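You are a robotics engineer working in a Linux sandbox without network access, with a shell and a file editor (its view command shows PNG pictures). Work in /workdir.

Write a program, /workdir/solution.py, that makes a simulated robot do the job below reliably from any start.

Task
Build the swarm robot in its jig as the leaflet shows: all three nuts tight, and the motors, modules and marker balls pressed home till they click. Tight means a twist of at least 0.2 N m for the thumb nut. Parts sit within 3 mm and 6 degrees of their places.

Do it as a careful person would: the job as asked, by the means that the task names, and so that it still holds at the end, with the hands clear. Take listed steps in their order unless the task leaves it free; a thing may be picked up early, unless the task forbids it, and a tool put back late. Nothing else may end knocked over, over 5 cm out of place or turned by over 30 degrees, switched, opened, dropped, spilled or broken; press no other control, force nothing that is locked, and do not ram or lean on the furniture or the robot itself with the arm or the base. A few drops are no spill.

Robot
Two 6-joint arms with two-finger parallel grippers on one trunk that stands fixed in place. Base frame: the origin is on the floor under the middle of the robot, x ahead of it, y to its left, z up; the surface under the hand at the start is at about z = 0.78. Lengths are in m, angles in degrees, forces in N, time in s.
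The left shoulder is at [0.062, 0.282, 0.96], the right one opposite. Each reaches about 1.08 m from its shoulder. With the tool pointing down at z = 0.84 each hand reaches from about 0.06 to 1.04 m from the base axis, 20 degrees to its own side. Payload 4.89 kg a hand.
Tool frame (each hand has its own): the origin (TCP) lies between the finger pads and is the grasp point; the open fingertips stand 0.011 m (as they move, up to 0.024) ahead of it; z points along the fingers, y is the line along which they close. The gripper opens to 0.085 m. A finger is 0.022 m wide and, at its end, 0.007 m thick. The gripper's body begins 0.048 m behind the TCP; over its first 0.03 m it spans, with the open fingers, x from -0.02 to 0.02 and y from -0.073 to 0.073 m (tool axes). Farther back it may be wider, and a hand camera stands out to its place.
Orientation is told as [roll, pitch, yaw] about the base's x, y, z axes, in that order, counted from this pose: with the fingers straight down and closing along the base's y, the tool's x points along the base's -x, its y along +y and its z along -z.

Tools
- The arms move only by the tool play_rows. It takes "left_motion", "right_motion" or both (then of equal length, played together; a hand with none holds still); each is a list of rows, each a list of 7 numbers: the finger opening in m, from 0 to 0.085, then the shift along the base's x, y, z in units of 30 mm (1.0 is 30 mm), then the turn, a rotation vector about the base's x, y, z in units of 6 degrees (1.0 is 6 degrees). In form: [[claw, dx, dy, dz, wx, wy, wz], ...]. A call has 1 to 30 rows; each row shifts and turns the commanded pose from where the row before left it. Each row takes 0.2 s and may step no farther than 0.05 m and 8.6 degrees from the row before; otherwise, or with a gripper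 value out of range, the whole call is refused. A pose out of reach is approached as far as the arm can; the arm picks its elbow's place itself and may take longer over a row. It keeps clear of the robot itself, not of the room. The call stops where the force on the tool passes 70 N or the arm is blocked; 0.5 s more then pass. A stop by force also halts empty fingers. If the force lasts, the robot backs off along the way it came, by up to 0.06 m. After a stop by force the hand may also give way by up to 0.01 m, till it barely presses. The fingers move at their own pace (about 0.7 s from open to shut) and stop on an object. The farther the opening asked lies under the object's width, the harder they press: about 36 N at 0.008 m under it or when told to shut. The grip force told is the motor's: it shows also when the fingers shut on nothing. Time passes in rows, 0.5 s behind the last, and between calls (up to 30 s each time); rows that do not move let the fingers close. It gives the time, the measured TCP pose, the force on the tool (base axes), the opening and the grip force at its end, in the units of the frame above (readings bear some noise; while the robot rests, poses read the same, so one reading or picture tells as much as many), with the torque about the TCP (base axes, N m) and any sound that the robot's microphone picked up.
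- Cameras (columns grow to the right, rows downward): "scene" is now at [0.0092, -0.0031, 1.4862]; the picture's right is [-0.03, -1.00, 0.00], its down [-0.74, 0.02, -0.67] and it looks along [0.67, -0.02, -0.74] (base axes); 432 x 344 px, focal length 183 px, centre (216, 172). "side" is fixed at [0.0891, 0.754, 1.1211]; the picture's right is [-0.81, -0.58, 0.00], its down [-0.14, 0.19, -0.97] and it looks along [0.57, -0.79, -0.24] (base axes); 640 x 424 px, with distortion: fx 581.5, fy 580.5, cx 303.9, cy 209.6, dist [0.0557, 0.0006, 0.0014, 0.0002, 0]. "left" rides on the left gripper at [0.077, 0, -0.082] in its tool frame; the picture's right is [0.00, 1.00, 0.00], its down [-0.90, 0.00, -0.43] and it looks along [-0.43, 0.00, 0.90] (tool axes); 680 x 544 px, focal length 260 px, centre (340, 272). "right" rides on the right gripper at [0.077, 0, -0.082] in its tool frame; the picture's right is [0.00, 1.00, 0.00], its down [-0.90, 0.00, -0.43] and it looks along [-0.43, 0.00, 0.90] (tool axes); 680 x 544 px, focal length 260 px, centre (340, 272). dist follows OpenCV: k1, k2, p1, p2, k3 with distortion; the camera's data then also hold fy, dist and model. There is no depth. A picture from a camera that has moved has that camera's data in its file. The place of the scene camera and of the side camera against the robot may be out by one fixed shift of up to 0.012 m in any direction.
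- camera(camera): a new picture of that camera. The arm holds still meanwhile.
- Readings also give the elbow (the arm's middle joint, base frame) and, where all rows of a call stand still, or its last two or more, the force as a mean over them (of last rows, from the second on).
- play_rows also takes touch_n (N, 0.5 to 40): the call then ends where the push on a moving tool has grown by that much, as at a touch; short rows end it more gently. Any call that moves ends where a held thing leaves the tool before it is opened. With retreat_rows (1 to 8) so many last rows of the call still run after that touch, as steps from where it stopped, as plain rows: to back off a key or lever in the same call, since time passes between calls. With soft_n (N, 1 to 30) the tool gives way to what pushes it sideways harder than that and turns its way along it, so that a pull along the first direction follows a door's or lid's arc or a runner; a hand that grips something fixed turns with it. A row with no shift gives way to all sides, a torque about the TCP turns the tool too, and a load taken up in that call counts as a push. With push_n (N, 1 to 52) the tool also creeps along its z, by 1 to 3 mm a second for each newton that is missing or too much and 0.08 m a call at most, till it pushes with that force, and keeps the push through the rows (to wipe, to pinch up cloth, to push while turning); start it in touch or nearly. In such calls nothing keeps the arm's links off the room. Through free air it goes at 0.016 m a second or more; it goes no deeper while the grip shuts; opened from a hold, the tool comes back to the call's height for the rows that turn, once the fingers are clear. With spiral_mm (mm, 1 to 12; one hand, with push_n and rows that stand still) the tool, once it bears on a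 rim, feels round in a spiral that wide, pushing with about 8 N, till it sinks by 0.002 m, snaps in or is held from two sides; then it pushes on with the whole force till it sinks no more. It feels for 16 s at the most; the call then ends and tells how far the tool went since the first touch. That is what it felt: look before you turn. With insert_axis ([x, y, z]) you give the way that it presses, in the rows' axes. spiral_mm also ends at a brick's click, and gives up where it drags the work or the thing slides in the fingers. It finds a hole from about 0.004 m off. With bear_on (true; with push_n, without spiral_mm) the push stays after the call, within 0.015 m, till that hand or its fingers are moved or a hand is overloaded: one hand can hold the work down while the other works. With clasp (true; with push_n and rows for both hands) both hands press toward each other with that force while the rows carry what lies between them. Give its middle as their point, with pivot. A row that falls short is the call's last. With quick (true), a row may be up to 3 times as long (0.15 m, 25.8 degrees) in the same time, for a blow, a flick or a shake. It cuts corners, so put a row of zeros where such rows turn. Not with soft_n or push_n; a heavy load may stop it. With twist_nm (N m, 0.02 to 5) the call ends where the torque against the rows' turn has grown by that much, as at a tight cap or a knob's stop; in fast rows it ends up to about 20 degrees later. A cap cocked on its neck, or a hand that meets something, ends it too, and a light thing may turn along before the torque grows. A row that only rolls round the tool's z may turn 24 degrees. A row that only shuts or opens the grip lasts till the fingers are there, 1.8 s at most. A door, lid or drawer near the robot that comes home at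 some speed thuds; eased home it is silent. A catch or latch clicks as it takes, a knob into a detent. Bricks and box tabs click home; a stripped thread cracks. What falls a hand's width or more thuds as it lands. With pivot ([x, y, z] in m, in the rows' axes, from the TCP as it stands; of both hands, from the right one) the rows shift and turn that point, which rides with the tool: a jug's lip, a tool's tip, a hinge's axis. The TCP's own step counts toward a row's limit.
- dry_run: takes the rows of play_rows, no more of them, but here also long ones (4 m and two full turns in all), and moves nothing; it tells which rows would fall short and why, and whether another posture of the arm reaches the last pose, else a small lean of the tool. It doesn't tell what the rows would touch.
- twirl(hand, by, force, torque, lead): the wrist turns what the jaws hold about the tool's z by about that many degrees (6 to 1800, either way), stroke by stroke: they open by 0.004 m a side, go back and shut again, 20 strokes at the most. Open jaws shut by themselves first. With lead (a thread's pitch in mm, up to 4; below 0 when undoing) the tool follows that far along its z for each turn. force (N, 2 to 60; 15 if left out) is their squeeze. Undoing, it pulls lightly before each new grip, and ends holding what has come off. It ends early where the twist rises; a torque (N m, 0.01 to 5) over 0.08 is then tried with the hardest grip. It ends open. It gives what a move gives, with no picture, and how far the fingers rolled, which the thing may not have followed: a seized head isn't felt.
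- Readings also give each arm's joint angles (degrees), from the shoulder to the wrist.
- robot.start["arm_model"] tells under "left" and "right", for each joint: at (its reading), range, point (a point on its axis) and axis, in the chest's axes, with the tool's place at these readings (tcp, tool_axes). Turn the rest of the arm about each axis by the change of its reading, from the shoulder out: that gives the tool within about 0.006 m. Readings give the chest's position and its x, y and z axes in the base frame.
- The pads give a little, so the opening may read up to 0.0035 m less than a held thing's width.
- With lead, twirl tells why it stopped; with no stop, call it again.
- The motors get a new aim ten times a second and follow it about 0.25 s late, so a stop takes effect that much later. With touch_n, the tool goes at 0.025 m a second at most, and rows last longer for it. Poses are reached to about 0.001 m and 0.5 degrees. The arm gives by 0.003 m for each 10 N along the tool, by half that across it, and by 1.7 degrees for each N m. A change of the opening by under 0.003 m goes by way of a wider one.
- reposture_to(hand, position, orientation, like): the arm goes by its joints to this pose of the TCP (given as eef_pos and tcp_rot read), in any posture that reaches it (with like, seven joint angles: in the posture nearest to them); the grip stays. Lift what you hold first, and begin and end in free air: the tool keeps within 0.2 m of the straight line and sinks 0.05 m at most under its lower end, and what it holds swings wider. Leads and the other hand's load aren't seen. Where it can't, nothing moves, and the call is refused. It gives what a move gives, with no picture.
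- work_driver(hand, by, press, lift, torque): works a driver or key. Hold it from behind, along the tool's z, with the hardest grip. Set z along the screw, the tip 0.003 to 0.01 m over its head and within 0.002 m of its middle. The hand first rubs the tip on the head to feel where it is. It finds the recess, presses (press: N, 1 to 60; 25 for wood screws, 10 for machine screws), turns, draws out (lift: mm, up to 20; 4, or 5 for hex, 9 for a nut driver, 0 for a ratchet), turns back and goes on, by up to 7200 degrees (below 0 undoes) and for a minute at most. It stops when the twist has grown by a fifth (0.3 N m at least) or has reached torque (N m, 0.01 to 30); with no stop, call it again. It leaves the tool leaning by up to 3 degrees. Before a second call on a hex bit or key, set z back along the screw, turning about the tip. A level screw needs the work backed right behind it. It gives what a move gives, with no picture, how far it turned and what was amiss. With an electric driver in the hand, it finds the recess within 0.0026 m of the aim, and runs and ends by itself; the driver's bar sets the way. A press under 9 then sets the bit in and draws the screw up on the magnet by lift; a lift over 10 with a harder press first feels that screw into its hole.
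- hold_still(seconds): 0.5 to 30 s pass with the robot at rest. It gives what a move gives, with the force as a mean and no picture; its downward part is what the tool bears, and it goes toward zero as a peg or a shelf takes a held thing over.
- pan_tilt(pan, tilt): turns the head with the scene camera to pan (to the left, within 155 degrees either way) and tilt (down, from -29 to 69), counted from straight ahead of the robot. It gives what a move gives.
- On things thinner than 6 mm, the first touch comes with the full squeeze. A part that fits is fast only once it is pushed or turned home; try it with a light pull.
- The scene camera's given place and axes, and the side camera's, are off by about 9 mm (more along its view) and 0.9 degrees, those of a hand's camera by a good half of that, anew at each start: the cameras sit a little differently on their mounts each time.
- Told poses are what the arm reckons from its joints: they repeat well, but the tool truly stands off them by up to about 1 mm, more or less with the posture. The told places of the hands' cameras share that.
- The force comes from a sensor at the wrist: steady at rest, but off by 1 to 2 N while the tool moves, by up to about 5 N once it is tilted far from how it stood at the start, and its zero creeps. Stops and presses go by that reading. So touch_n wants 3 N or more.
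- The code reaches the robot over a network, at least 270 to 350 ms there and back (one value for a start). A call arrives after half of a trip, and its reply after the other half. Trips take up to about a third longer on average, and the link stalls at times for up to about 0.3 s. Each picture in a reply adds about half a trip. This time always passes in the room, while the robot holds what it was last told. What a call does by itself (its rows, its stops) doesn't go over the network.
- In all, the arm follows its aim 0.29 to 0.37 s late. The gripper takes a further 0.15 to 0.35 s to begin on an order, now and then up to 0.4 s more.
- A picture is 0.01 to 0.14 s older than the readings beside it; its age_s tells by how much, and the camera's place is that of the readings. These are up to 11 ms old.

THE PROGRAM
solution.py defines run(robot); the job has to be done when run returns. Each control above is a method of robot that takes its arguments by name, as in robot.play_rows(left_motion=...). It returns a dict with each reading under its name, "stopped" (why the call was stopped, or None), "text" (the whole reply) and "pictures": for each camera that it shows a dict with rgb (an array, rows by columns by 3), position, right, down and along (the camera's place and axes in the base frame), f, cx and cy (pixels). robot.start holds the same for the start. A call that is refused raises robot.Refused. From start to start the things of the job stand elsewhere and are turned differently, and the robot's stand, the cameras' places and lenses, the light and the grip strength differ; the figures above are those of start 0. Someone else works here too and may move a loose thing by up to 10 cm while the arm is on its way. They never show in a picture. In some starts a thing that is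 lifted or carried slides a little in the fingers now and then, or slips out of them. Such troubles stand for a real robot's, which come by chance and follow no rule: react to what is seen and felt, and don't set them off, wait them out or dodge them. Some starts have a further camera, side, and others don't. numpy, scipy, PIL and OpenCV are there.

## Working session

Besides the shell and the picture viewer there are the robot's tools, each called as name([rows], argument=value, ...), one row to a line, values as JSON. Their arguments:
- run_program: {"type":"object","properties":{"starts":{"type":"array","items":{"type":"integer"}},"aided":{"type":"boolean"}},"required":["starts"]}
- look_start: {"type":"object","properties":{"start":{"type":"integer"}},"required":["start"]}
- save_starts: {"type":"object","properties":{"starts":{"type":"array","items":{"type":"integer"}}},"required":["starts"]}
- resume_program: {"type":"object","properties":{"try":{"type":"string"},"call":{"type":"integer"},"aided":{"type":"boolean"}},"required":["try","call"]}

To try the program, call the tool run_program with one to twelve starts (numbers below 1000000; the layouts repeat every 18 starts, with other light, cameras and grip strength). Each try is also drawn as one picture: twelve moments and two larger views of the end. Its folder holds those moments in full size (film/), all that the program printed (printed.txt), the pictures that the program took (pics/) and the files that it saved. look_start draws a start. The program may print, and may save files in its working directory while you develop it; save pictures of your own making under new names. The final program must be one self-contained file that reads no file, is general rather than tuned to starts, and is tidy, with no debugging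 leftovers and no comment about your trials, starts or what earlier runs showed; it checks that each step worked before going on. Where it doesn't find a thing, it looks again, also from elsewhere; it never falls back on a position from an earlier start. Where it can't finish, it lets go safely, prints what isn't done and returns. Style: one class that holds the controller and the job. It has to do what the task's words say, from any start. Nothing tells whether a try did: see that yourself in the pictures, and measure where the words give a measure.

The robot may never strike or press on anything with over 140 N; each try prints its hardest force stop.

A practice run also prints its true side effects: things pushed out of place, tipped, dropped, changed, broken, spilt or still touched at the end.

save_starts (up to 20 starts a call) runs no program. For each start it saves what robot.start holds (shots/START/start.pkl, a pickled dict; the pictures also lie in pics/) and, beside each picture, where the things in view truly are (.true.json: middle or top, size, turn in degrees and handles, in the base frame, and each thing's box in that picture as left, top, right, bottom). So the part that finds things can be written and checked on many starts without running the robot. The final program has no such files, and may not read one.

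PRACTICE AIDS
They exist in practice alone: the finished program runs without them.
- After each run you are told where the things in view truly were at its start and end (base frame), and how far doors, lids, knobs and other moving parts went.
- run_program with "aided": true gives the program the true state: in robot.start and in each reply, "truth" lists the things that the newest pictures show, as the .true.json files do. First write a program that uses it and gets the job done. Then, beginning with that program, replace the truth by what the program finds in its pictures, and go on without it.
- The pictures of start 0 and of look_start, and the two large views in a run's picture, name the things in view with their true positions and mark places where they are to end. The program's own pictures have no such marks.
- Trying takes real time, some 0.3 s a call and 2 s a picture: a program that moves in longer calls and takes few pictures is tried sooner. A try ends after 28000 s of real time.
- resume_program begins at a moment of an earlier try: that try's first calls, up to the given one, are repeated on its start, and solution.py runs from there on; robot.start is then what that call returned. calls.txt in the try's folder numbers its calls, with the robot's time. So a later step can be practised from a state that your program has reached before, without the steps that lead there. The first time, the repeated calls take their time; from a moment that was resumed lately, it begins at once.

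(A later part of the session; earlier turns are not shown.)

```bash
cd /workdir && cat dev/src/70_finding.py
```

```text
    # ------------------------------------------------------------ finding the kit

    def spot_board(self, pan, tilt_down):
        """Where the head camera, turned this way, sees a green patch as large as the board."""
        self.take_in(self.robot.pan_tilt(pan=pan, tilt=tilt_down))
        view = view_from(self.robot.camera(camera="scene")["pictures"]["scene"])
        view.gain = white_balance(view.rgb)
        area = plane_grid(shift(650, 0, self.table + BOARD_AT_REST[2, 3]), 350, 600, 5)
        green = cv2.GaussianBlur(sample(share_of("board", view.rgb * view.gain), project(view, area)), (0, 0), 9)
        self.note("green", green.max())  #DEV
        if green.max() < 0.15:
            raise RuntimeError("the circuit board is not in sight")
        return area[np.unravel_index(green.argmax(), green.shape)]

    def assume_kit(self, board, jig=None):
        """Notes the board. Until they have been seen, the jig is taken to be beside it and the leaflet right behind."""
        self.jig = moved_to(turn(z=heading(board[:3, 0])), board[:3, 3]) @ inv(BOARD_AT_REST) if jig is None else jig
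        self.table, self.leaflet = self.jig[2, 3], self.jig @ shift(140, -50)
        self.chassis.pose, self.board.pose = self.jig, board
        self.map_terrain()

    def feel_board(self, hand):
        """The board's pose, with the height that a light touch on its heat sink shows."""
        top = place(self.board.pose, HEAT_SINK_TOP)
        for lean in range(0, 31, 5):
            tool = (shift(*top) @ turn(z=heading(top - self.arm[hand].base)) @ turn(y=-lean)
                    @ shift(FINGER_WIDTH / 2 * (lean > 0), 0, fingertip(0)) @ FINGERS_DOWN)
            if self.reaches(hand, shift(z=40) @ tool, 5):
                break
        self.park(other(hand))
        self.travel(hand, shift(z=9) @ tool, 0)
        self.lower(hand, 16, 1.0)
        self.stay(hand, 3, push_n=4)
        excess = self.tool[hand][2, 3] - tool[2, 3]
        self.note("felt", hand, excess, self.tool[hand][2, 3])  #DEV
        self.lift(hand, 24)
        if abs(excess) > 5:
            raise RuntimeError("the board is not where it was seen")
        return shift(z=excess) @ self.board.pose

    def calibrate(self, hand, spot):
        """Works out how a hand's camera sits, from the gold rings of the board at the spot. Tells the board's pose."""
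        overview = self.look_at(hand, spot, 240, (0, -0.15), 15)
        board, _ = find_rings(overview, shift(*spot), 85, range(0, 360, 3))
        self.assume_kit(board)
        sightings = []
        for roll, lean, slope in ((-100, 25, (0.2, -0.3)), (-50, 0, (-0.3, -0.35)), (0, 30, (0, -0.25)),
                                  (50, 0, (0.3, -0.35)), (100, 25, (-0.2, -0.3))):
            view = self.look_at(hand, board[:3, 3], 170, slope, lean, roll)
            sightings.append((view, find_rings(view, board, 25, (-2, 0, 2))[1]))
        mount, board, misfit = solve_mount(sightings, board)
        self.note("mount", hand, [len(rings) for _, rings in sightings], np.r_[step_between(np.eye(4), mount)], misfit)  #DEV
        if sum(len(rings) for _, rings in sightings) < 10 or misfit > 0.3:
            raise RuntimeError("the board's gold rings are not seen clearly")
        self.assume_kit(board)
        mount, board, _ = solve_mount(sightings, self.feel_board(hand), height_known=True)
        self.camera[hand].mount = self.camera[hand].mount @ mount
        self.assume_kit(board)
        return board

    def find_kit(self):
        """Finds the board, and uses it to bring both arms and their cameras into one frame."""
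        for hand in HANDS:
            self.park(hand)
        for pan, tilt_down in ((0, 48), (30, 42), (-30, 42), (0, 60)):
            try:
                spot = self.spot_board(pan, tilt_down)
                boards = {hand: self.calibrate(hand, spot) for hand in self.eyes}
                boards.update({hand: self.feel_board(hand) for hand in HANDS if hand not in self.eyes})
                if distance(*boards.values()) > 4:
                    raise RuntimeError("the board has been moved")
                break
            except self.setbacks as setback:
                print(f"Looking again: {setback}.")
        else:
            raise RuntimeError("the kit was not found")
        for hand, board in boards.items():
            self.bias[hand] = self.board.pose[:3, 3] - board[:3, 3]
            self.aim[hand] = shift(*self.bias[hand]) @ self.aim[hand]
            self.tool[hand] = shift(*self.bias[hand]) @ self.tool[hand]
            self.note("bias", hand, self.bias[hand])  #DEV

    def eye_for(self, point):
        """The hand with a usable camera whose shoulder is nearest to the point."""
        return min(self.eyes, key=lambda hand: norm(self.arm[hand].base - point))

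    def survey(self, height=180, roll=0):
        """Views that cover the mat and the table round it, every spot from several places."""
        views = []
        for side in (-1, 1):
            hand, xs = self.eye_for(place(self.jig, (0, side * 400, 0))), [-170, -70, 40, 150]
            for y in (60, 230, 400):
                targets = place(self.jig, [(x, side * y, 0) for x in xs])
                views += [self.look_at(hand, target, height, (0, -0.2), 10, roll) for target in targets]
                xs.reverse()
        return views

    def take_stock(self):
        """Finds the chassis, the mat, the leaflet and every loose part."""
        board = self.board.pose
        self.view_assembly()
        self.assume_kit(board, self.chassis.pose)
        views = self.survey()
        self.jig = fitted(MAT, self.jig, views, (3, 2, 1), (2, 2, FIXED, FIXED, FIXED, 1), 8.0)
        self.leaflet = leaflet_pose(views, self.jig)
        self.find_missing(views, plane_grid(self.jig, *WORKSPACE, 3))

    def find_missing(self, views, area):
        """Notes the missing parts that the views show within a grid of points; doubtful ones get a closer look."""
        def note_found(kind, pose):
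            self.note("stock", score, part=Record(kind=kind, pose=pose), start=True)  #DEV
            self.missing(kind)[0].pose = pose
            self.map_terrain()

        doubtful = []
        self.map_terrain()
        for kind in filter(self.missing, KINDS.values()):
            for score, pose in self.search(kind, views, area, len(self.missing(kind))):
                if score > SURE and self.missing(kind):
                    note_found(kind, pose)
                else:
                    doubtful.append((score, kind, pose))
        for _, kind, pose in sorted(doubtful, key=FIRST, reverse=True):
            if self.missing(kind) and self.is_vacant(pose):
                score, pose = self.examine(kind, pose, self.close_views(pose[:3, 3], kind))
                self.note("doubtful", kind.name, _, score)  #DEV
                if score > LIKELY:
                    note_found(kind, pose)

    def recover(self, kind, spot=None):
        """Looks for missing parts of a kind: all round the spot where one was, then over the whole table."""
        if spot is not None and self.missing(kind):
            views = [self.look_at(self.eye_for(spot), spot + (x, y, 0), 190, (0, -0.2), 10, roll)
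                     for roll in (0, 150) for x, y in ((-80, -80), (80, -80), (80, 80), (-80, 80))]
            self.find_missing(views, plane_grid(shift(*spot), 190, 190, 3))
        for height, roll in ((170, 140), (200, -50)):
            if self.missing(kind):
                self.find_missing(self.survey(height, roll), plane_grid(self.jig, *WORKSPACE, 3))

    def missing(self, kind):
        return [part for part in self.parts if part.kind is kind and part.pose is None]

    # ------------------------------------------------------------ finding a part

    def screened(self, solids, pose, without=None):
        """The solids, followed by those of the parts nearby that may hide them."""
        reach = max(norm(block.points, axis=1).max() for block in solids) + 45
        lowest = min(place(pose, block.points)[:, 2].min() for block in solids)
        blocks = [place(part.pose, block.points) for part in self.known_parts() if part is not without
                  for block in part.kind.solids]
        return solids + [solid(None, place(inv(pose), points)) for points in blocks
                         if points[:, 2].max() > lowest + 2 and norm((points.mean(0) - pose[:3, 3])[:2]) < reach]

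    def refit(self, plate, guess, views, freedom):
        """How sure it is that the chassis or the board lies within so far of the guess, and its exact pose."""
        solids = self.screened(plate.kind.solids, plate.pose, plate)
        pose = fitted(solids, guess, views, [leeway for leeway in (6, 4, 2.5, 1.5, 1, 0.6) if leeway < freedom],
                      (freedom, freedom, freedom - 2, FIXED, FIXED, freedom / 2), 3.0)
        self.note("refit", likeness(solids, pose, views, 3.0), np.r_[step_between(plate.pose, pose)][[0, 1, 2, 5]], part=changed(plate, pose=pose))  #DEV
        return likeness(solids, pose, views, 3.0), pose

    def top_deck(self):
        return self.board if self.board.home else self.chassis

    def follow_assembly(self, views):
        """Brings the poses of all that has been put together up to date, and the mat's if that has been moved."""
        top = self.top_deck()
        score, pose = self.refit(top, top.pose, views, 7 if len(views) > 1 else 3)
        if score < SURE and len(views) > 1:
            plate = top.kind.solids[0]
            area = plane_grid(top.pose @ shift(*plate.points.mean(0)), 220, 220, 4)
            patch = cv2.blur(promise(plate.colour, views, area), (31, 39))
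            spot = *area[np.unravel_index(patch.argmax(), patch.shape)][:2], top.pose[2, 3]
            guesses = [moved_to(turn(z=yaw) @ top.pose, spot + UP * z) for yaw in range(-20, 21, 10) for z in (0, 7)]
            score, pose = max((score, pose), *(self.refit(top, guess, views, 10) for guess in guesses), key=FIRST)
        if score < (LIKELY if len(views) > 1 else DOUBTFUL):
            raise RuntimeError("the jig is not where it was")
        motion = pose @ inv(top.pose)
        mat_moved = distance(motion @ self.chassis.pose, self.jig) > 4
        for part in self.known_parts():
            on_mat = (np.abs(place(inv(self.jig), part.pose[:3, 3])) < MAT[0].points.max(0))[:2].all()
            if part.home or mat_moved and on_mat:
                part.pose = motion @ part.pose
        if mat_moved:
            self.jig = moved_to(self.chassis.pose, (*self.chassis.pose[:2, 3], self.table))
        if top is self.board:
            self.chassis.pose[2, 3] = pose[2, 3] - BOARD_FITTED

    def settled(self, kind, pose, views):
        """How sure it is that a part rests at about this pose, and its exact pose."""
        pose = fitted(kind.solids, pose, views)
        rest = min(kind.rests, key=lambda rest: angle(rest[2, :3], pose[2, :3]))
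        level = np.ptp(self.ground(place(pose, kind.cover), 1)) < 1
        if angle(rest[2, :3], pose[2, :3]) < (500 if level else 50) / kind.radius:
            pose = pose @ turn(*swing(rest[2, :3], pose[2, :3]))
            pose = fitted(kind.solids, pose, views, (1, 0.6), (3, 3, 3, FIXED, FIXED, 10))
        cover = place(pose, kind.cover)
        floating = (cover[:, 2] - self.ground(cover, 1)).min()
        sunk = (self.ground(cover, -3) - cover[:, 2]).max()
        return likeness(kind.solids, pose, views) - 0.03 * np.clip(max(floating, sunk) - 2, 0, 8), pose

    def identify_board(self, views):
        """How sure it is that the views show the board, flat or leaning on something, and its pose."""
        guesses = [pose for view in views for pose in board_poses(view)]
        found = [(0.0, self.jig)]
        for guess in sorted(guesses, key=lambda pose: colour_match(BOARD, pose, views))[-6:]:
            showing = views_of(views, guess[:3, 3])
            if len(showing) > 1:
                guess = fitted(BOARD, guess, showing, (8, 6, 4), (15, 15, 15, 10, 10, 10), 5.0)
                found.append(self.settled(self.board.kind, guess, showing))
        return max(found, key=FIRST)

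    def identify(self, kind, views, spot, guesses=()):
        """How sure it is that a part of this kind rests near the spot, and its pose."""
        if kind is self.board.kind:
            return self.identify_board(views)
        views = views_of([view for view in views if self.in_sight(spot, view.pose[:3, 3])], spot)
        if len(views) < 2:
            return 0.0, shift(*spot)
        around = self.ground(plane_grid(shift(*spot), kind.radius, kind.radius, 2), round(kind.radius ** 2 / 500))
        gap = np.abs(around + 12 - spot[2])
        low, high = np.percentile(around[gap < gap.min() + 24], (15, 80))
        floors = np.linspace(low, min(high, low + 22), min(round((high - low) / 4.5), 5) + 1)
        best, guesses = (0.0, shift(*spot)), [*guesses, *rough_poses(kind, views, spot, floors)]
        for _ in range(3):
            score, pose = max((self.settled(kind, guess, views) for guess in guesses), key=FIRST)
            improved, best = score > max(best[0] + 0.02, 0.8 * DOUBTFUL), max(best, (score, pose), key=FIRST)
            if not improved:
                break
            guesses = [pose @ turn(*axis * max(8, 45 - 1.4 * kind.radius)) for axis in np.r_[np.eye(3), -np.eye(3)]]
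        return best

    def is_vacant(self, pose):
        return all(distance(pose, part.pose) > 11 for part in self.known_parts())

    def search(self, kind, views, area, wanted):
        """Scores and poses of the likeliest unknown parts of a kind within a grid of points.

        Open ground comes first; the later tries go to the places on and beside known things.
        """
        area[..., 2] = self.ground(area, -3) + 12
        crowded = self.ground(area, 8) > self.table + MAT_TOP + 1
        hope = promise(kind.solids[0].colour, views, area) * np.where(crowded, 0.15, 1.0)
        hope = cv2.GaussianBlur(hope, (0, 0), kind.radius / 4 / norm(area[0, 0, :2] - area[0, 1, :2]))
        hope *= (np.abs(place(inv(self.jig), area)[..., :2]) < WORKSPACE).all(2)
        found, size = [], max(kind.radius, 32)
        for among in (True, crowded):
            for _ in range(round(1200 / size)):
                if (hope * among).max() < 0.003 or sum(score > SURE for score, _ in found) >= wanted:
                    break
                spot = area[np.unravel_index((hope * among).argmax(), hope.shape)]
                score, pose = self.identify(kind, views, spot)
                hope *= np.interp(norm((area - spot)[..., :2], axis=2), (size / 2, size), (0, 1))
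                if score > DOUBTFUL and self.is_vacant(pose):
                    hope[norm((area - pose[:3, 3])[..., :2], axis=2) < kind.radius + 4] *= score < SURE
                    rivals = [entry for entry in found if distance(entry[1], pose) < 14] + [(score, pose)]
                    found = [entry for entry in found if distance(entry[1], pose) >= 14] + [max(rivals, key=FIRST)]
        return sorted(found, key=FIRST, reverse=True)[:wanted + 2]

    def close_views(self, point, kind, roll=0.0, hand=None):
        """Views from three sides of a part at this point, past whatever stands round it."""
        self.map_terrain()
        hand = hand if hand in self.eyes else self.eye_for(point)
        choices = [[self.viewpoint(hand, point, max(150, 1.8 * kind.radius), slope, 10, roll + further)
                    for slope in ((-0.6, -0.3), (0.6, -0.3), (0, 0.25))] for further in (0, 70, -70, 130, -130)]
        best = max(choices, key=lambda poses: sum(-9 if pose is None else self.in_sight(point, place(pose, LENS))
                                                  for pose in poses))
        return [self.look_from(hand, pose) for pose in best]

    def examine(self, kind, pose, views):
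        """How sure close views make it that a part rests at about this pose, and its exact pose."""
        best = self.settled(kind, pose, views)
        if best[0] < SURE + 0.05:
            best = max(best, self.identify(kind, views, pose[:3, 3], [pose]), key=FIRST)
        return best

    def locate(self, part, views):
        """Brings a loose part's pose up to date, and tells whether it is where it was; if not, it is looked for."""
        before, part.pose = part.pose, None
        self.map_terrain()
        score, pose = self.examine(part.kind, before, views)
        self.note("locate", score, part=changed(part, pose=pose))  #DEV
        if score > LIKELY and self.is_vacant(pose):
            part.pose = pose
            return True
        spot = np.r_[before[:2, 3], self.table + PLATE_TOP]
        self.find_missing(views, plane_grid(shift(*spot), 150, 150, 3))
        self.recover(part.kind, spot)
        return False

    def check_neighbours(self, part, views):
        """Finds anew the other loose parts near this one that the views don't show where they were."""
        for neighbour in self.loose_parts():
            showing = views_of(views, neighbour.pose[:3, 3])
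            if neighbour is not part and len(showing) > 1 and distance(neighbour.pose, part.pose) < 160:
                solids = self.screened(neighbour.kind.solids, neighbour.pose, neighbour)
                pose = fitted(solids, neighbour.pose, showing, (2, 1.2, 0.7), spacing=3.0)
                score = likeness(solids, pose, showing)
                self.note("neighbour", score, part=neighbour, quiet=score > 0.35)  #DEV
                if score < 0.75 * DOUBTFUL:
                    self.locate(neighbour, self.close_views(neighbour.pose[:3, 3], neighbour.kind))
```

```bash
cd /workdir && cat dev/src/80_handling.py
```

```text
    # ------------------------------------------------------------ choosing a grip

    def awkwardness(self, hand, pose, width, spread):
        """The cost of having the fingers here, open by `spread` more than the width; infinite if they can't be."""
        fingers, body = gripper_points(width + spread)
        fingers = place(pose, np.r_[fingers, gripper_points(width)[0]])
        if self.headroom(fingers, 1) < 1.5:
            return np.inf
        body = place(pose, body)
        if self.headroom(body, 4) < 3 or not (self.reaches(hand, pose) and self.reaches(hand, shift(z=55) @ pose, 5)):
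            return np.inf
        stance = posture(self.arm[hand], pose)
        return (25 * (self.headroom(fingers, 3) < 1.5) + 4 * (self.headroom(fingers, 8) < 1.5)
                + 80 * (self.headroom(body, 8) < 4) + 6 * (self.headroom(body, 14) < 12)
                + (stance.roll / 80) ** 2 + 200 / stance.slack)

    def grips(self, part, kind):
        """The ways to hold a part by the holds of a kind so that it can be brought upright.

        A square grip takes it to its seat, a slanting one stands it up, and one from the side only
        lays it down where a slanting one can follow.
        """
        poses = [part.pose @ turn(x=flip) for flip in kind.flips]
        for pose in [pose for pose in poses if tilt(pose) < min(map(tilt, poses)) + 20]:
            if kind.spins is ALL_ROUND:
                pose = moved_to(turn(z=heading(pose[:3, 2])) @ turn(y=tilt(pose)), pose[:3, 3])
            for (yaw, width), slant in itertools.product(kind.widths.items(), range(-135, 136, 15)):
                pinch = turn(z=yaw) @ turn(y=slant) @ shift(z=kind.standoff + fingertip(width)) @ FINGERS_DOWN
                side = np.sign(slant) * (abs(slant) > 60)
                rest = turn(y=-90 * side) @ turn(z=-yaw) @ kind.rests[0]
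                leans = np.array([180 - tilt(pose @ pinch), 180 - tilt(rest @ pinch)])
                askew = abs((pose @ pinch)[2, 1])
                if leans.max() > 62 or askew > 0.48:
                    continue
                cost = (40 * (slant != 0) + 100 * abs(side) + leans @ leans / 300 + max(width - 35, 0)
                        + 30 * askew + 500 * (askew > 0.35) + 100 * (kind is not part.kind))
                sequel = (shift(*kind.holds[0]) @ turn(z=yaw) @ turn(y=60 * side) @ shift(z=fingertip(width) + 3)
                          @ FINGERS_DOWN @ turn(z=90 + 90 * side))
                holds = [hold for hold in kind.holds if abs(np.subtract(hold, kind.holds[0]) @ pinch[:3, 1]) < 0.5]
                for (rank, hold), (toll, aside, depth) in itertools.product(enumerate(holds), PAD_PLACES):
                    square = kind is part.kind and slant == rank == 0 and (aside == 0 or kind.fastening != "thread")
                    yield Record(pose=pose, tool=shift(*hold) @ pinch @ shift(aside, 0, depth), width=width, rest=rest,
                                 square=square, sequel=sequel if side else None, cost=cost + toll + 25 * (rank > 0))

    def freeing_grips(self, part):
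        """Grips across any two opposite points of a part, that only take it as it lies out of a tight place."""
        points = place(part.pose, part.kind.cover)
        for yaw in ALL_ROUND:
            across = points @ turn(z=yaw)[:3, 1]
            ends = np.array([points[side > side.max() - 1].mean(0) for side in (-across, across)])
            width, skew = round(np.ptp(across)), angle(ends[1] - ends[0], turn(z=yaw)[:3, 1])
            if skew > 28 or width > WIDE_OPEN - 10:
                continue
            for lean, (toll, aside, depth) in itertools.product(range(-45, 46, 15), PAD_PLACES):
                tool = (shift(*ends.mean(0)) @ turn(z=yaw) @ turn(y=lean) @ FINGERS_DOWN
                        @ shift(aside, 0, depth - fingertip(width)))
                yield Record(pose=part.pose, tool=inv(part.pose) @ tool, width=width, rest=moved_to(part.pose, 0),
                             square=False, sequel=None, cost=300 + toll + 2 * skew + lean ** 2 / 300)

    def seat(self, step):
        return (self.board if step.base == "board" else self.chassis).pose @ step.pose

    def best_spin(self, hand, grip, step):
        """The cost of taking a part so held to its seat, and the spin that it is best given there."""
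        return min((self.awkwardness(hand, self.seat(step) @ turn(z=spin) @ grip.tool, grip.width, 9), spin)
                   for spin in step.kind.spins)

    def free_spots(self, part, step):
        """Level places on the mat from which a hand can take the part on to its seat, with their costs."""
        spots = plane_grid(self.jig @ shift(z=MAT_TOP), 108, 372, 12).reshape(-1, 3)
        radius = round(norm(part.kind.cover[:, :2], axis=1).max())
        crowding = sum(self.ground(spots, radius + room) > self.ground(spots, -radius - room) for room in (4, 14, 30))
        costs = 10 * crowding + norm(spots - part.pose[:3, 3], axis=1) / 40 + norm(spots - self.jig[:3, 3], axis=1) / 40
        over = shift(z=85) @ FINGERS_DOWN
        able = [hand for hand in HANDS if self.reaches(hand, shift(*self.seat(step)[:3, 3]) @ over)]
        chosen = []
        for index in np.argsort(costs):
            spot = spots[index]
            if (crowding[index] < 3 and len(chosen) < 14 and all(norm(spot - there) > 45 for _, there in chosen)
                    and any(self.reaches(hand, shift(*spot) @ over, 25) for hand in able)):
                chosen.append((costs[index], spot))
        return chosen

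    def best_spot(self, hand, part, grip, spots):
        """The cost of putting a part so held down at one of the spots, and its pose there."""
        best = np.inf, None
        for (cost, spot), rest in itertools.product(spots, spun(grip.rest, 30)):
            pose = shift(*spot - UP * place(rest, part.kind.cover)[:, 2].min()) @ rest
            if cost < best[0]:
                cost += self.awkwardness(hand, pose @ grip.tool, grip.width, 16)
            if cost < best[0] and grip.sequel is not None:
                cost += self.awkwardness(hand, pose @ grip.sequel, grip.width, 16)
            best = min(best, (cost, pose), key=FIRST)
        return best

    def plan(self, part, step, tried):
        """Chooses hand and grip, and whether the part goes to its seat or is first put down elsewhere.

        Grips like those already tried are avoided, and each detour makes the next one dearer.
        """
        self.map_terrain(without=part)
        spots = functools.cache(lambda: self.free_spots(part, step))
        grips = list(self.freeing_grips(part))
        if not part.rolled:
            grips += self.grips(part, part.kind)
        if part.kind.flips is QUARTERS:
            grips += self.grips(part, by_its_wheel(part.kind, 90 * part.rolled))
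        delay = 30 + 30 * sum(plan.detour for plan in tried)
        choices = [(grip.cost + delay * detour, grip, detour) for grip in grips
                   for detour in (False, True) if detour or grip.square]
        best = Record(cost=np.inf)
        for (cost, grip, detour), hand in itertools.product(sorted(choices, key=FIRST), HANDS):
            if cost >= best.cost:
                break
            tool = grip.pose @ grip.tool
            taking, spread = min((self.awkwardness(hand, tool, grip.width, gap) + toll, gap)
                                 for toll, gap in ((0, min(16, WIDE_OPEN - grip.width)), (8, 8), (60, 4)))
            cost += taking + sum(15 for plan in tried if plan.hand == hand and distance(plan.tool, tool) < 30
                                 and norm(step_between(plan.tool, tool)[1]) < 25)
            if cost < best.cost:
                giving, goal = self.best_spot(hand, part, grip, spots()) if detour else self.best_spin(hand, grip, step)
                if cost + giving < best.cost:
                    best = Record(cost=cost + giving, hand=hand, grip=grip, tool=tool, spread=spread,
                                  detour=detour, goal=goal)
        if best.cost == np.inf:
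            raise RuntimeError("no hand can get at it")
        return best

    # ------------------------------------------------------------ handling a part

    def pick_up(self, part, plan, tried):
        """Grips the part as planned, after a last look to see that it is still there.

        That look counts for nothing where the camera is dazzled, or where it has wrongly missed the part before.
        """
        hand, grip, solids = plan.hand, plan.grip, part.kind.solids
        opening = grip.width + plan.spread
        self.map_terrain()
        self.park(other(hand))
        self.travel(hand, shift(z=26) @ plan.tool, opening)
        view = self.look(hand)
        pose = fitted(solids, grip.pose, [view], (2, 1.2, 0.8, 0.6), (2, 2, 0.1, FIXED, FIXED, 2))
        score = likeness(solids, pose, [view])
        self.note("last look", score, step_between(grip.pose, pose)[0], part=changed(part, pose=pose))  #DEV
        if score < 0.7 * DOUBTFUL or distance(pose, grip.pose) > 4 or hand not in self.eyes:
            pose = grip.pose
            if hand in self.eyes and all(distance(earlier.grip.pose, pose) > 2 for earlier in tried):
                raise RuntimeError("it is no longer where it was")
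        goal = pose @ grip.tool
        self.nudge(hand, shift(z=22) @ goal)
        self.lower(hand, self.tool[hand][2, 3] - goal[2, 3], 3.5)
        if self.tool[hand][2, 3] > goal[2, 3] + 2:
            raise RuntimeError("a finger met something on the way down")
        self.stay(hand, 3, opening=grip.width - 9)
        self.note("gripped", self.width[hand], step_between(goal, self.tool[hand])[0])  #DEV
        if not -4 < self.width[hand] - grip.width < 2.5:
            self.stay(hand, 3, opening=opening)
            raise RuntimeError("the fingers did not close on it")
        in_hand = inv(self.tool[hand]) @ pose
        in_hand[1, 3] = inv(grip.tool)[1, 3]
        self.load[hand] = Record(part=part, in_hand=in_hand, grip=grip)
        self.map_terrain(without=part)
        self.move(hand, [shift(z=12) @ self.aim[hand]], 4.0)

    def let_go(self, hand, spread=9):
        """Opens the fingers a little and lifts them straight off."""
        self.load[hand] = None
        self.stay(hand, 3, opening=self.width[hand] + spread + 1)
        self.lift(hand, 24)
        self.map_terrain()

    def set_down(self, hand, pose):
        load = self.load[hand]
        self.travel(hand, shift(z=9) @ pose @ inv(load.in_hand))
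        self.lower(hand, 14, 1.0)
        self.note("set down", step_between(pose, load.part.pose)[0])  #DEV
        self.let_go(hand, 15)

    def line_up(self, hand, step, spin):
        """Holds the part just over its seat, as that is seen from there."""
        def over_seat(gap):
            return shift(z=step.kind.entry + gap) @ self.seat(step) @ turn(z=spin) @ inv(self.load[hand].in_hand)

        self.travel(hand, over_seat(11))
        view = self.look(hand)
        self.note("in hand", 0, part=self.load[hand].part)  #DEV
        if hand in self.eyes and step.kind.solids is not BOARD:
            self.follow_assembly([view])
        self.nudge(hand, over_seat(5))
        self.note("lined up", np.r_[step_between(over_seat(5), self.tool[hand])])  #DEV

    def insert(self, hand, step, spin):
        """Lowers the held part into its seat, feels for the way in if it sticks, and fastens it."""
        part, kind = self.load[hand].part, step.kind
        clicks, thread = kind.fastening == "click", THREAD_LENGTH * (kind.fastening == "thread")
        entered = max(SEATED, 0.4 * (kind.entry - thread))

        def height():
            self.note("height", part.pose[2, 3] - self.seat(step)[2, 3], self.heard)  #DEV
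            return part.pose[2, 3] - self.seat(step)[2, 3] - thread

        self.heard = ""
        try:
            self.line_up(hand, step, spin)
            self.lower(hand, height() + 3, 2.0)
            if clicks and "snap" not in self.heard:
                self.stay(hand, 5, push_n=26)
            if height() > entered and "snap" not in self.heard:
                self.stay(hand, 5, push_n=30 if clicks else 10, spiral_mm=4)
                height()  #DEV
        finally:
            part.fast = clicks and "snap" in self.heard
        part.rolled = clicks and not part.fast and kind.flips is QUARTERS and height() < entered
        if part.rolled or height() > entered and not part.fast:
            self.lift(hand, kind.entry + 12)
            raise RuntimeError("it does not click this side up" if part.rolled else "it does not go in")
        if thread:
            self.tighten(hand, part)
        self.let_go(hand)

    def tighten(self, hand, nut):
        """Twirls a nut down its stud until a fresh grip meets the full torque without turning it on."""
        self.load[hand], nut.fast, rolled = None, False, 0.0
        while not nut.fast and rolled < 1.6 * 360 * THREAD_LENGTH / THREAD_PITCH:
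            reply = self.robot.twirl(hand=hand, by=1800, force=20, torque=NUT_TORQUE, lead=THREAD_PITCH)
            stopped, turned = self.take_in(reply), abs(float(reply["fingers rolled"]))
            self.aim[hand], self.opening[hand] = self.tool[hand], self.width[hand]
            if stopped and "rose to the torque" not in stopped:
                raise RuntimeError(f"twirling was stopped ({stopped})")
            nut.fast = bool(stopped) and turned < 45
            rolled += max(turned, 90)

    def finish_in_place(self, part, step):
        """Fastens a part that sits in its seat but has not clicked or is not tight. Tells which hand did it."""
        kind, nut = step.kind, step.kind.fastening == "thread"
        top = kind.holds[0][2] - 6 if nut else kind.solids[0].points[:, 2].max()
        grip = Record(tool=shift(z=top + fingertip(0)) @ FINGERS_DOWN, width=25 * nut)
        self.map_terrain(without=part)
        (cost, spin), hand = min((self.best_spin(hand, grip, step), hand) for hand in HANDS)
        if cost == np.inf:
            raise RuntimeError("no hand can get at it")
        tool = moved_to(self.seat(step), part.pose[:3, 3]) @ turn(z=spin) @ grip.tool
        self.map_terrain()
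        self.park(other(hand))
        self.travel(hand, shift(z=15) @ tool, 38 * nut)
        self.nudge(hand, shift(z=12) @ tool)
        self.heard = ""
        self.lower(hand, 12 if nut else 15, 2.0)
        if nut:
            self.tighten(hand, part)
        else:
            self.stay(hand, 6, push_n=38)
            part.fast = part.fast or "snap" in self.heard
            part.rolled = not part.fast and kind.flips is QUARTERS
        self.note("finished", part.fast)  #DEV
        self.let_go(hand)
        return hand

    # ------------------------------------------------------------ the job

    def inspect(self, part, step, views):
        """How high the part stands in its seat, or None if the views don't show it there."""
        kind, seat = part.kind, self.seat(step)
        found = []
        for height in (0, min(kind.entry, 6)):
            guess = shift(z=height) @ seat
            pose = fitted(self.screened(kind.solids, guess, part), guess, views, (2, 1.4, 1, 0.6), (3, 3, 4, 1, 1, 3))
            found.append((likeness(self.screened(kind.solids, pose, part), pose, views), pose))
        score, pose = max(found, key=FIRST)
        offset = pose[:3, 3] - seat[:3, 3]
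        self.note("inspect", [entry[0] for entry in found], offset, tilt(pose), part=changed(part, pose=pose))  #DEV
        if score < DOUBTFUL or not part.fast and (norm(offset[:2]) > 2.8 or tilt(pose) > 4):
            return None
        part.pose = pose
        return offset[2]

    def check_seat(self, part, step, hand, roll):
        """Inspects a seat from close by, a second time from other sides if need be. Tells the views as well."""
        for further in (0, 90):
            views = self.close_views(self.seat(step)[:3, 3], step.kind, roll + further, hand)
            self.follow_assembly(views)
            height = self.inspect(part, step, views)
            if height is not None:
                break
        return height, views

    def view_assembly(self, roll=0):
        views = self.close_views(place(self.chassis.pose, (0, 0, 50)), self.board.kind, roll)
        self.follow_assembly(views)
        return views

    def steps_in_doubt(self):
        """The steps that have been done and whose parts lie open to view, and yet are not seen in their seats."""
        views, steps = self.view_assembly(), []
        for part in self.parts:
            if part.home and part.pose[2, 3] > self.top_deck().pose[2, 3]:
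                height = self.inspect(part, part.home, views)
                if height is None or height > SEATED:
                    steps.append(part.home)
                    part.home = None
        return steps

    def part_for(self, step):
        """The loose part of the right kind that lies nearest to the step's seat."""
        if not any(part.kind is step.kind for part in self.loose_parts()):
            self.recover(step.kind)
        choice = [part for part in self.loose_parts() if part.kind is step.kind]
        if not choice:
            raise RuntimeError(f"no {step.kind.name} was found")
        return min(choice, key=lambda part: distance(part.pose, self.seat(step)))

    def carry_out(self, step):
        """Does one step of the leaflet, and tries again until the cameras show the part home."""
        part, hand, tried, shaken = self.part_for(step), None, [], False
        rolls, roll = itertools.cycle((30, -30, 60, -60, 0)), 0
        self.note("STEP", step.kind.name, step=step)  #DEV
        for _ in range(ATTEMPTS):
            part = self.part_for(step) if part.pose is None else part
            try:
                if shaken:
                    self.view_assembly(roll)
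                    shaken = False
                if norm((part.pose - self.seat(step))[:2, 3]) > 25:
                    views = self.close_views(part.pose[:3, 3], step.kind, roll)
                else:
                    height, views = self.check_seat(part, step, hand, roll)
                    in_seat = height is not None and not part.rolled
                    if in_seat and step.kind.fastening and (height > SEATED or not part.fast):
                        hand = self.finish_in_place(part, step)
                        continue
                    if in_seat and height <= SEATED:
                        part.home = step
                        return
                if not self.locate(part, views):
                    continue
                self.check_neighbours(part, views)
                plan = self.plan(part, step, tried)
                self.note("plan", plan=plan)  #DEV
                hand = plan.hand
                tried.append(plan)
                self.pick_up(part, plan, tried[:-1])
                part.fast = part.rolled = False
                if plan.detour:
                    self.set_down(hand, plan.goal)
                else:
                    self.insert(hand, step, plan.goal)
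            except self.setbacks as setback:
                print(f"Trying the {step.kind.name} again: {setback}.")
                self.note("SETBACK", setback)  #DEV
                shaken, roll = True, next(rolls)
                self.empty_hands(step)
        raise RuntimeError(f"the {step.kind.name} could not be fitted")

    def empty_hands(self, step):
        """Puts whatever a hand still holds down on the mat or, failing that, on what is under it."""
        for hand, load in self.load.items():
            if load:
                grip = changed(load.grip, tool=inv(load.in_hand))
                _, pose = self.best_spot(hand, load.part, grip, self.free_spots(load.part, step))
                with contextlib.suppress(*self.setbacks):
                    self.set_down(hand, load.grip.pose if pose is None else pose)
            if self.load[hand]:
                with contextlib.suppress(*self.setbacks):
                    self.lower(hand, self.tool[hand][2, 3] - self.table, 3.0)
                    self.let_go(hand)

    def build(self):
        """Does the leaflet's steps in order, checks each deck, takes the hands clear, and prints what isn't done."""
        try:
            self.find_kit()
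            self.take_stock()
            for deck in (LOWER_DECK, UPPER_DECK):
                for step in deck:
                    self.carry_out(step)
                for step in self.steps_in_doubt():
                    self.carry_out(step)
        except self.setbacks as trouble:
            undone = [step.kind.name for step in STEPS if all(part.home is not step for part in self.parts)]
            print(f"Stopping: {trouble}. Not done: {', '.join(undone) or 'the final check'}.")
        else:
            print("The swarm robot is built.")
        self.map_terrain()
        for hand in HANDS:
            with contextlib.suppress(*self.setbacks):
                self.park(hand)


def run(robot):
    SwarmRobotBuilder(robot).build()
```

```bash
cd /workdir && ls runs | grep 024 && cat dev/lg.sh dev/data.py dev/t33.py && cat dev/logw.py dev/dropper.py dev/plan.py
```

```text
024_start220
024_start230
024_start237
024_start241
024_start246
024_start249
024_start251
024_start257
#!/bin/bash
# lg.sh run from to [m]
if [ -n "$4" ]; then awk -v a=$2 -v b=$3 '$1>=a && $1<=b' /workdir/runs/$1/moves.txt | sed "s/play_rows //; s/_motion//; s/'//g; s/the force on the tool changed.*/touch/; s/; the commanded pose.*//" | cut -c1-${5:-230}; else awk -v a=$2 -v b=$3 '$1>=a && $1<=b' /workdir/runs/$1/log.txt | grep -v "lined up" | uniq | cut -c1-125; fi
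import sys,glob,pickle,json,os,re,time
sys.path.insert(0,'/workdir/dev')
from sol import *
from mont import mont
np.set_printoptions(suppress=True,precision=2,linewidth=200)
def rundir(s): return sorted(d for d in glob.glob(f'/workdir/runs/*_start{s}') if os.path.exists(d+'/mount.pkl') and glob.glob(d+'/v_*close*'))[-1]
def views(s,tag):
    d=rundir(s); M=pickle.load(open(d+'/mount.pkl','rb')); out=[]
    for f in sorted(glob.glob(f'{d}/v_*_{tag}*.pkl')):
        p=pickle.load(open(f,'rb')); v=view_from(p['pic']); v.raw=v.pose.copy()
        if p['hand'] in M: v.pose=v.pose@M[p['hand']]; v.tool=p['tool'][p['hand']]; v.width=p['width'][p['hand']]; mask_gripper(v,v.tool,v.width); v.gain=gain(d,p['hand'])
        v.hand=p['hand']; v.truth=p['truth']; v.file=os.path.basename(f)[2:-4]; out.append(v)
    return out
def truth(s):
    T={}
    for f in glob.glob(f'/workdir/shots/{s%18}/pics/*.true.json'):
        for t in json.load(open(f))['things']: T[(t['name'],tuple(t['centre']))]=t
    return [T[k] for k in sorted(T)]
def jig(s):
    c=np.array([t for t in truth(s) if t['name']=='robot chassis'][0]['centre'])*1000
    return shift(c[0],c[1],780)

@functools.cache
def gain(d,h): return white_balance(cv2.imread(f'{d}/pics/000_{h}.png')[...,::-1])
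def tile(v,c,r,size,things=(),txt=None,sp=None):
    z=unit(c-v.pose[:3,3]); x=unit(np.cross(z,UP+[0.01,0,0])); F=shift(*c); F[:3,0]=np.cross(z,x); F[:3,1]=x
    im=sample(v.rgb,project(v,plane_grid(F,r,r,2*r/(size-1))),cv2.INTER_CUBIC); im=np.ascontiguousarray((255*(im/255)**0.75).astype(np.uint8))
    d=norm(c-v.pose[:3,3])
    for S,pose in things:
        l=outline(S,pose,v,sp or r*10/size); q=l.points-v.pose[:3,3]; q=q/(q@z)[:,None]*d
        for u in (q@F[:3,[1,0]]/r+1)*(size-1)/2: cv2.circle(im,tuple((u*16).astype(int)),8,(0,255,255),-1,cv2.LINE_AA,4)
    if txt: cv2.putText(im,txt,(2,11),0,0.38,(255,255,0),1,cv2.LINE_AA)
    return im
def seeing(V,c,n=4,m=20):
    ok=[v for v in V if sample(v.clear,project(v,c+m*np.r_[np.eye(3),-np.eye(3)]),cv2.INTER_NEAREST).all()]
    return sorted(ok,key=lambda v:norm(v.pose[:3,3]-c))[:n]
from fake import Fake
TN={'red motor':('gear motor',(0.6,0,0)),'blue motor':('gear motor',(0.6,0,0)),'battery':('battery pack',(0,0,0)),'radio module':('radio module',(0,0,-3)),'sensor module':('sensor module',(0,0,-3)),'thumb nut':('thumb nut',(0,0,-1.5)),'marker ball':('marker ball',(0,0,-3.5)),'spacer':('spacer',(0,0,0)),'chassis':('robot chassis',(0,0,43)),'circuit board':('circuit board',(0,0,18.5))}
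def err(name,pose,T):
    n,o=TN[name]; c=place(pose,o); t=min([t for t in T if t['name']==n],key=lambda t:norm(np.array(t['centre'])*1000-c))
    tl=tilt(pose)
    if name=='spacer': tl=min(tl,180-tl)
    if 'motor' in name: tl=90-angle(pose[:3,0],UP)
    return c-np.array(t['centre'])*1000,tl,t['tilt']
def builder(s):
    b=SwarmRobotBuilder(Fake(s%18)); b.assume_kit(jig(s)@BOARD_AT_REST); return b
ALL=(18,20,21,22,23,25,26,27,29,30,32,33)

def wview(f):
    d=pickle.load(open(f,'rb')); v=Record(**d); v.rgb=cv2.imdecode(v.png,1); del v.png; v.clear=np.ones(v.rgb.shape[:2],np.uint8); mask_gripper(v,v.tool,v.width); v.n=int(f[-8:-4]); return v
def wviews(run,a,b):
    return [wview(f) for f in sorted(glob.glob(f'/workdir/runs/{run}/w_*.pkl')) if a<=int(f[-8:-4])<=b]
def wbuilder(run,v):
    b=SwarmRobotBuilder(Fake(int(run.split('start')[1].split('_')[0])%18)); b.assume_kit(v.jig@BOARD_AT_REST); b.jig,b.leaflet,b.table=v.jig,v.leaflet,v.table
    free=list(b.parts)
    for n,pose,home in v.parts:
        p=free.pop([q.kind.name for q in free].index(n)); p.pose,p.home=pose,home
    b.map_terrain(); return b
def tr(v,name): return [np.array(t['centre'])*1000 for t in v.truth if t['name']==name]
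from data import *
V=wviews('022_start230',127,132); B=wbuilder('022_start230',wviews('022_start230',133,135)[0]); part=B.part_for(STEPS[0])
for rolled in (False,True):
    part.rolled=rolled; t0=time.time(); p=B.plan(part,STEPS[0],[]); print(p.hand,round(p.cost),p.detour,p.grip.width,round(180-tilt(p.tool)),round(180-tilt(p.goal@p.grip.tool)),round(tilt(p.goal)),time.time()-t0)
for a,b,h in ((968,972,150),(974,988,190)):
    V=wviews('022_start227',a,b); B=wbuilder('022_start227',wviews('022_start227',974,974)[0]); t0=time.time(); K=KINDS['marker ball']
    F=B.search(K,V,plane_grid(shift(*place(B.jig,(-60,-14,25))),h,h,3),1); print([(round(s,2),p[:3,3].round()) for s,p in F],time.time()-t0)
if F:
    part=B.missing(K)[0]; part.pose=F[0][1]; p=B.plan(part,STEPS[13],[]); print(p.hand,p.cost,p.detour)


# ---- development wrapper: logs calls, notes and errors against the truth (if any)
import pickle, json, glob, os, re, time, traceback, resource
TN={'chassis':('robot chassis',(0,0,43)),'red motor':('gear motor',(0.6,0,0)),'blue motor':('gear motor',(0.6,0,0)),'battery':('battery pack',(0,0,0)),'radio module':('radio module',(0,0,-3)),'sensor module':('sensor module',(0,0,-3)),'thumb nut':('thumb nut',(0,0,-1.5)),'marker ball':('marker ball',(0,0,-3.5)),'spacer':('spacer',(0,0,0)),'circuit board':('circuit board',(0,0,18.5))}
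LIMIT=dict(real=5000,step=1200,setbacks=24); T0=time.time(); CLOCK=[T0,0]
class Cap(Exception): pass
class Spy:
    def __init__(s,r): s.r=r; s.start=r.start; s.Refused=r.Refused; s.n=0; s.truth=None; s.t=0; s.f=open('moves.txt','w',buffering=1)
    def __getattr__(s,k):
        def call(**a):
            if time.time()-T0>LIMIT['real'] or time.time()-CLOCK[0]>LIMIT['step'] or CLOCK[1]>LIMIT['setbacks']: raise Cap('dev limit')
            s.n+=1; r=getattr(s.r,k)(**a); s.t=r.get('t',s.t)
            if k=='camera': s.truth=r.get('truth'); return r
            h=a.get('hand') or ('left' if 'left_motion' in a else 'right')
            ex={q:v for q,v in r.items() if v is not None and q not in ('t','text','truth','pictures') and not q.startswith(('left_','right_','chest','head')) and 'allow a turn' not in q}
            print(s.n,s.t,k,{q:(len(v) if q.endswith('motion') else v) for q,v in a.items()},r[h+'_eef_pos'],r[h+'_tcp_rot'],'F',r[h+'_force'],'Tz',r[h+'_torque'][2],'g',r[h+'_grip_width'],r[h+'_finger_force'],ex or '',file=s.f)
            return r
        return call
def fmt(w):
    if isinstance(w,(float,np.floating)): return '%.2f'%w
    if isinstance(w,np.ndarray): return '('+' '.join('%.1f'%x for x in w)+')'
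    if isinstance(w,list): return '['+' '.join(map(fmt,w))+']'
    return str(w)
class Logged(SwarmRobotBuilder):
    log=None
    def note(s,*words,view=None,hand=None,part=None,start=False,quiet=False,plan=None,step=None,held=None):
        R=s.robot; s.log=s.log or open('log.txt','w',buffering=1); words=list(words)
        if view is not None:
            L=s.load[hand]; d={k:v for k,v in vars(view).items() if k not in('rgb','clear')}
            d.update(png=cv2.imencode('.png',view.rgb,[cv2.IMWRITE_PNG_COMPRESSION,1])[1],hand=hand,tool=s.tool[hand],width=s.width[hand],truth=R.truth,load=L and (L.part.kind.name,L.in_hand),parts=[(p.kind.name,p.pose,bool(p.home)) for p in s.parts],jig=s.jig,leaflet=s.leaflet,table=s.table)
            pickle.dump(d,open('w_%04d.pkl'%R.n,'wb')); return
        if quiet: return
        CLOCK[1]+=words[0]=='SETBACK'
        if step is not None:
            CLOCK[0]=time.time()
            pickle.dump(dict(camera={h:vars(c) for h,c in s.camera.items()},eyes=s.eyes,parts=[(p.kind.name,p.pose,bool(p.home)) for p in s.parts],jig=s.jig,leaflet=s.leaflet,table=s.table,step=[q is step for q in ALLSTEPS].index(True)),open('state_%04d.pkl'%R.n,'wb'))
            words+=['t=%d cpu=%d'%(R.t,time.process_time())]
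        if plan is not None: words+=[plan.hand,'cost',plan.cost,plan.grip.cost,'lean',round(180-tilt(plan.tool)),'roll',round(posture(s.arm[plan.hand],plan.tool).roll),'spread',plan.spread,'DETOUR '+fmt(place(inv(s.jig),plan.goal[:3,3])) if plan.detour else plan.goal]
        if part is not None:
            n,o=TN[part.kind.name]; c=place(part.pose,o); T=R.truth or []
            if start and R.n<120:
                lay=int(re.search(r'start(\d+)',os.getcwd()).group(1))%18; T=[t for f in glob.glob(f'/workdir/shots/{lay}/pics/*.true.json') for t in json.load(open(f))['things']]
            T=[t for t in T if t['name']==n]
            if words[0] in('stock','locate','neighbour'): words+=[part.kind.name,'at',place(inv(s.jig),part.pose[:3,3])]
            if T:
                t=min(T,key=lambda t:norm(np.array(t['centre'])*1000-c)); words+=['err',c-np.array(t['centre'])*1000,'tilt %d/%d'%(round(tilt(part.pose)),t['tilt'])]
            else: words+=['tilt %d'%round(tilt(part.pose))]
        print(R.n,*map(fmt,words),file=s.log)
ALLSTEPS=list(STEPS)
def run(robot):
    t0=time.time(); b=Logged(Spy(robot))
    try: b.build()
    except Cap: print('dev limit'); b.note('CAP')
    except Exception: traceback.print_exc(); b.note('CRASH',traceback.format_exc())
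    b.note('END t=%d real=%d cpu=%d mem=%d'%(b.robot.t,time.time()-t0,time.process_time(),resource.getrusage(0).ru_maxrss/1000))

# ---- development: lets parts fall on purpose, to practise recovery
SEED=0; CHANCE={"circuit board":0.4,"battery":0.35}
_rng=np.random.default_rng(int(re.search(r'start(\d+)',os.getcwd()).group(1))+SEED); _drops=[]
def _follow(s,hand,poses,step=BRISK,opening=None,**o):
    L=s.load[hand]
    if L and not o and len(poses)>7 and L.part.kind.name not in _drops and len(_drops)<5 and _rng.random()<CHANCE.get(L.part.kind.name,0.25):
        k=int(_rng.integers(1,len(poses)-5)); _drops.append(L.part.kind.name); shut=s.opening[hand]; rows=[]; a=s.aim[hand]
        for i,p in enumerate(poses[:k+2]):
            m,w=step_between(a,p); n=int(np.ceil(max(norm(m)/step,norm(w)/8.5,1))); a=p
            rows+=[[(min(85,shut+18) if i>=k-1 else shut)/1000,*map(float,m/n/30),*map(float,w/n/6)]]*n
        while len(rows)>30: s.robot.play_rows(**{hand+'_motion':rows[:20]}); rows=rows[20:]
        s.take_in(s.robot.play_rows(**{hand+'_motion':rows})); s.aim[hand]=a
        s.note('DROP',L.part.kind.name,place(inv(s.jig),(s.tool[hand]@L.in_hand)[:3,3]))
        return SwarmRobotBuilder.follow(s,hand,[a]*4)
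    return SwarmRobotBuilder.follow(s,hand,poses,step,opening,**o)
Logged.follow=_follow

PLAN={230:'drop',220:'b1 mi',237:'drop',241:'drop',246:'drop',249:'drop',251:'drop',257:'drop'}
```

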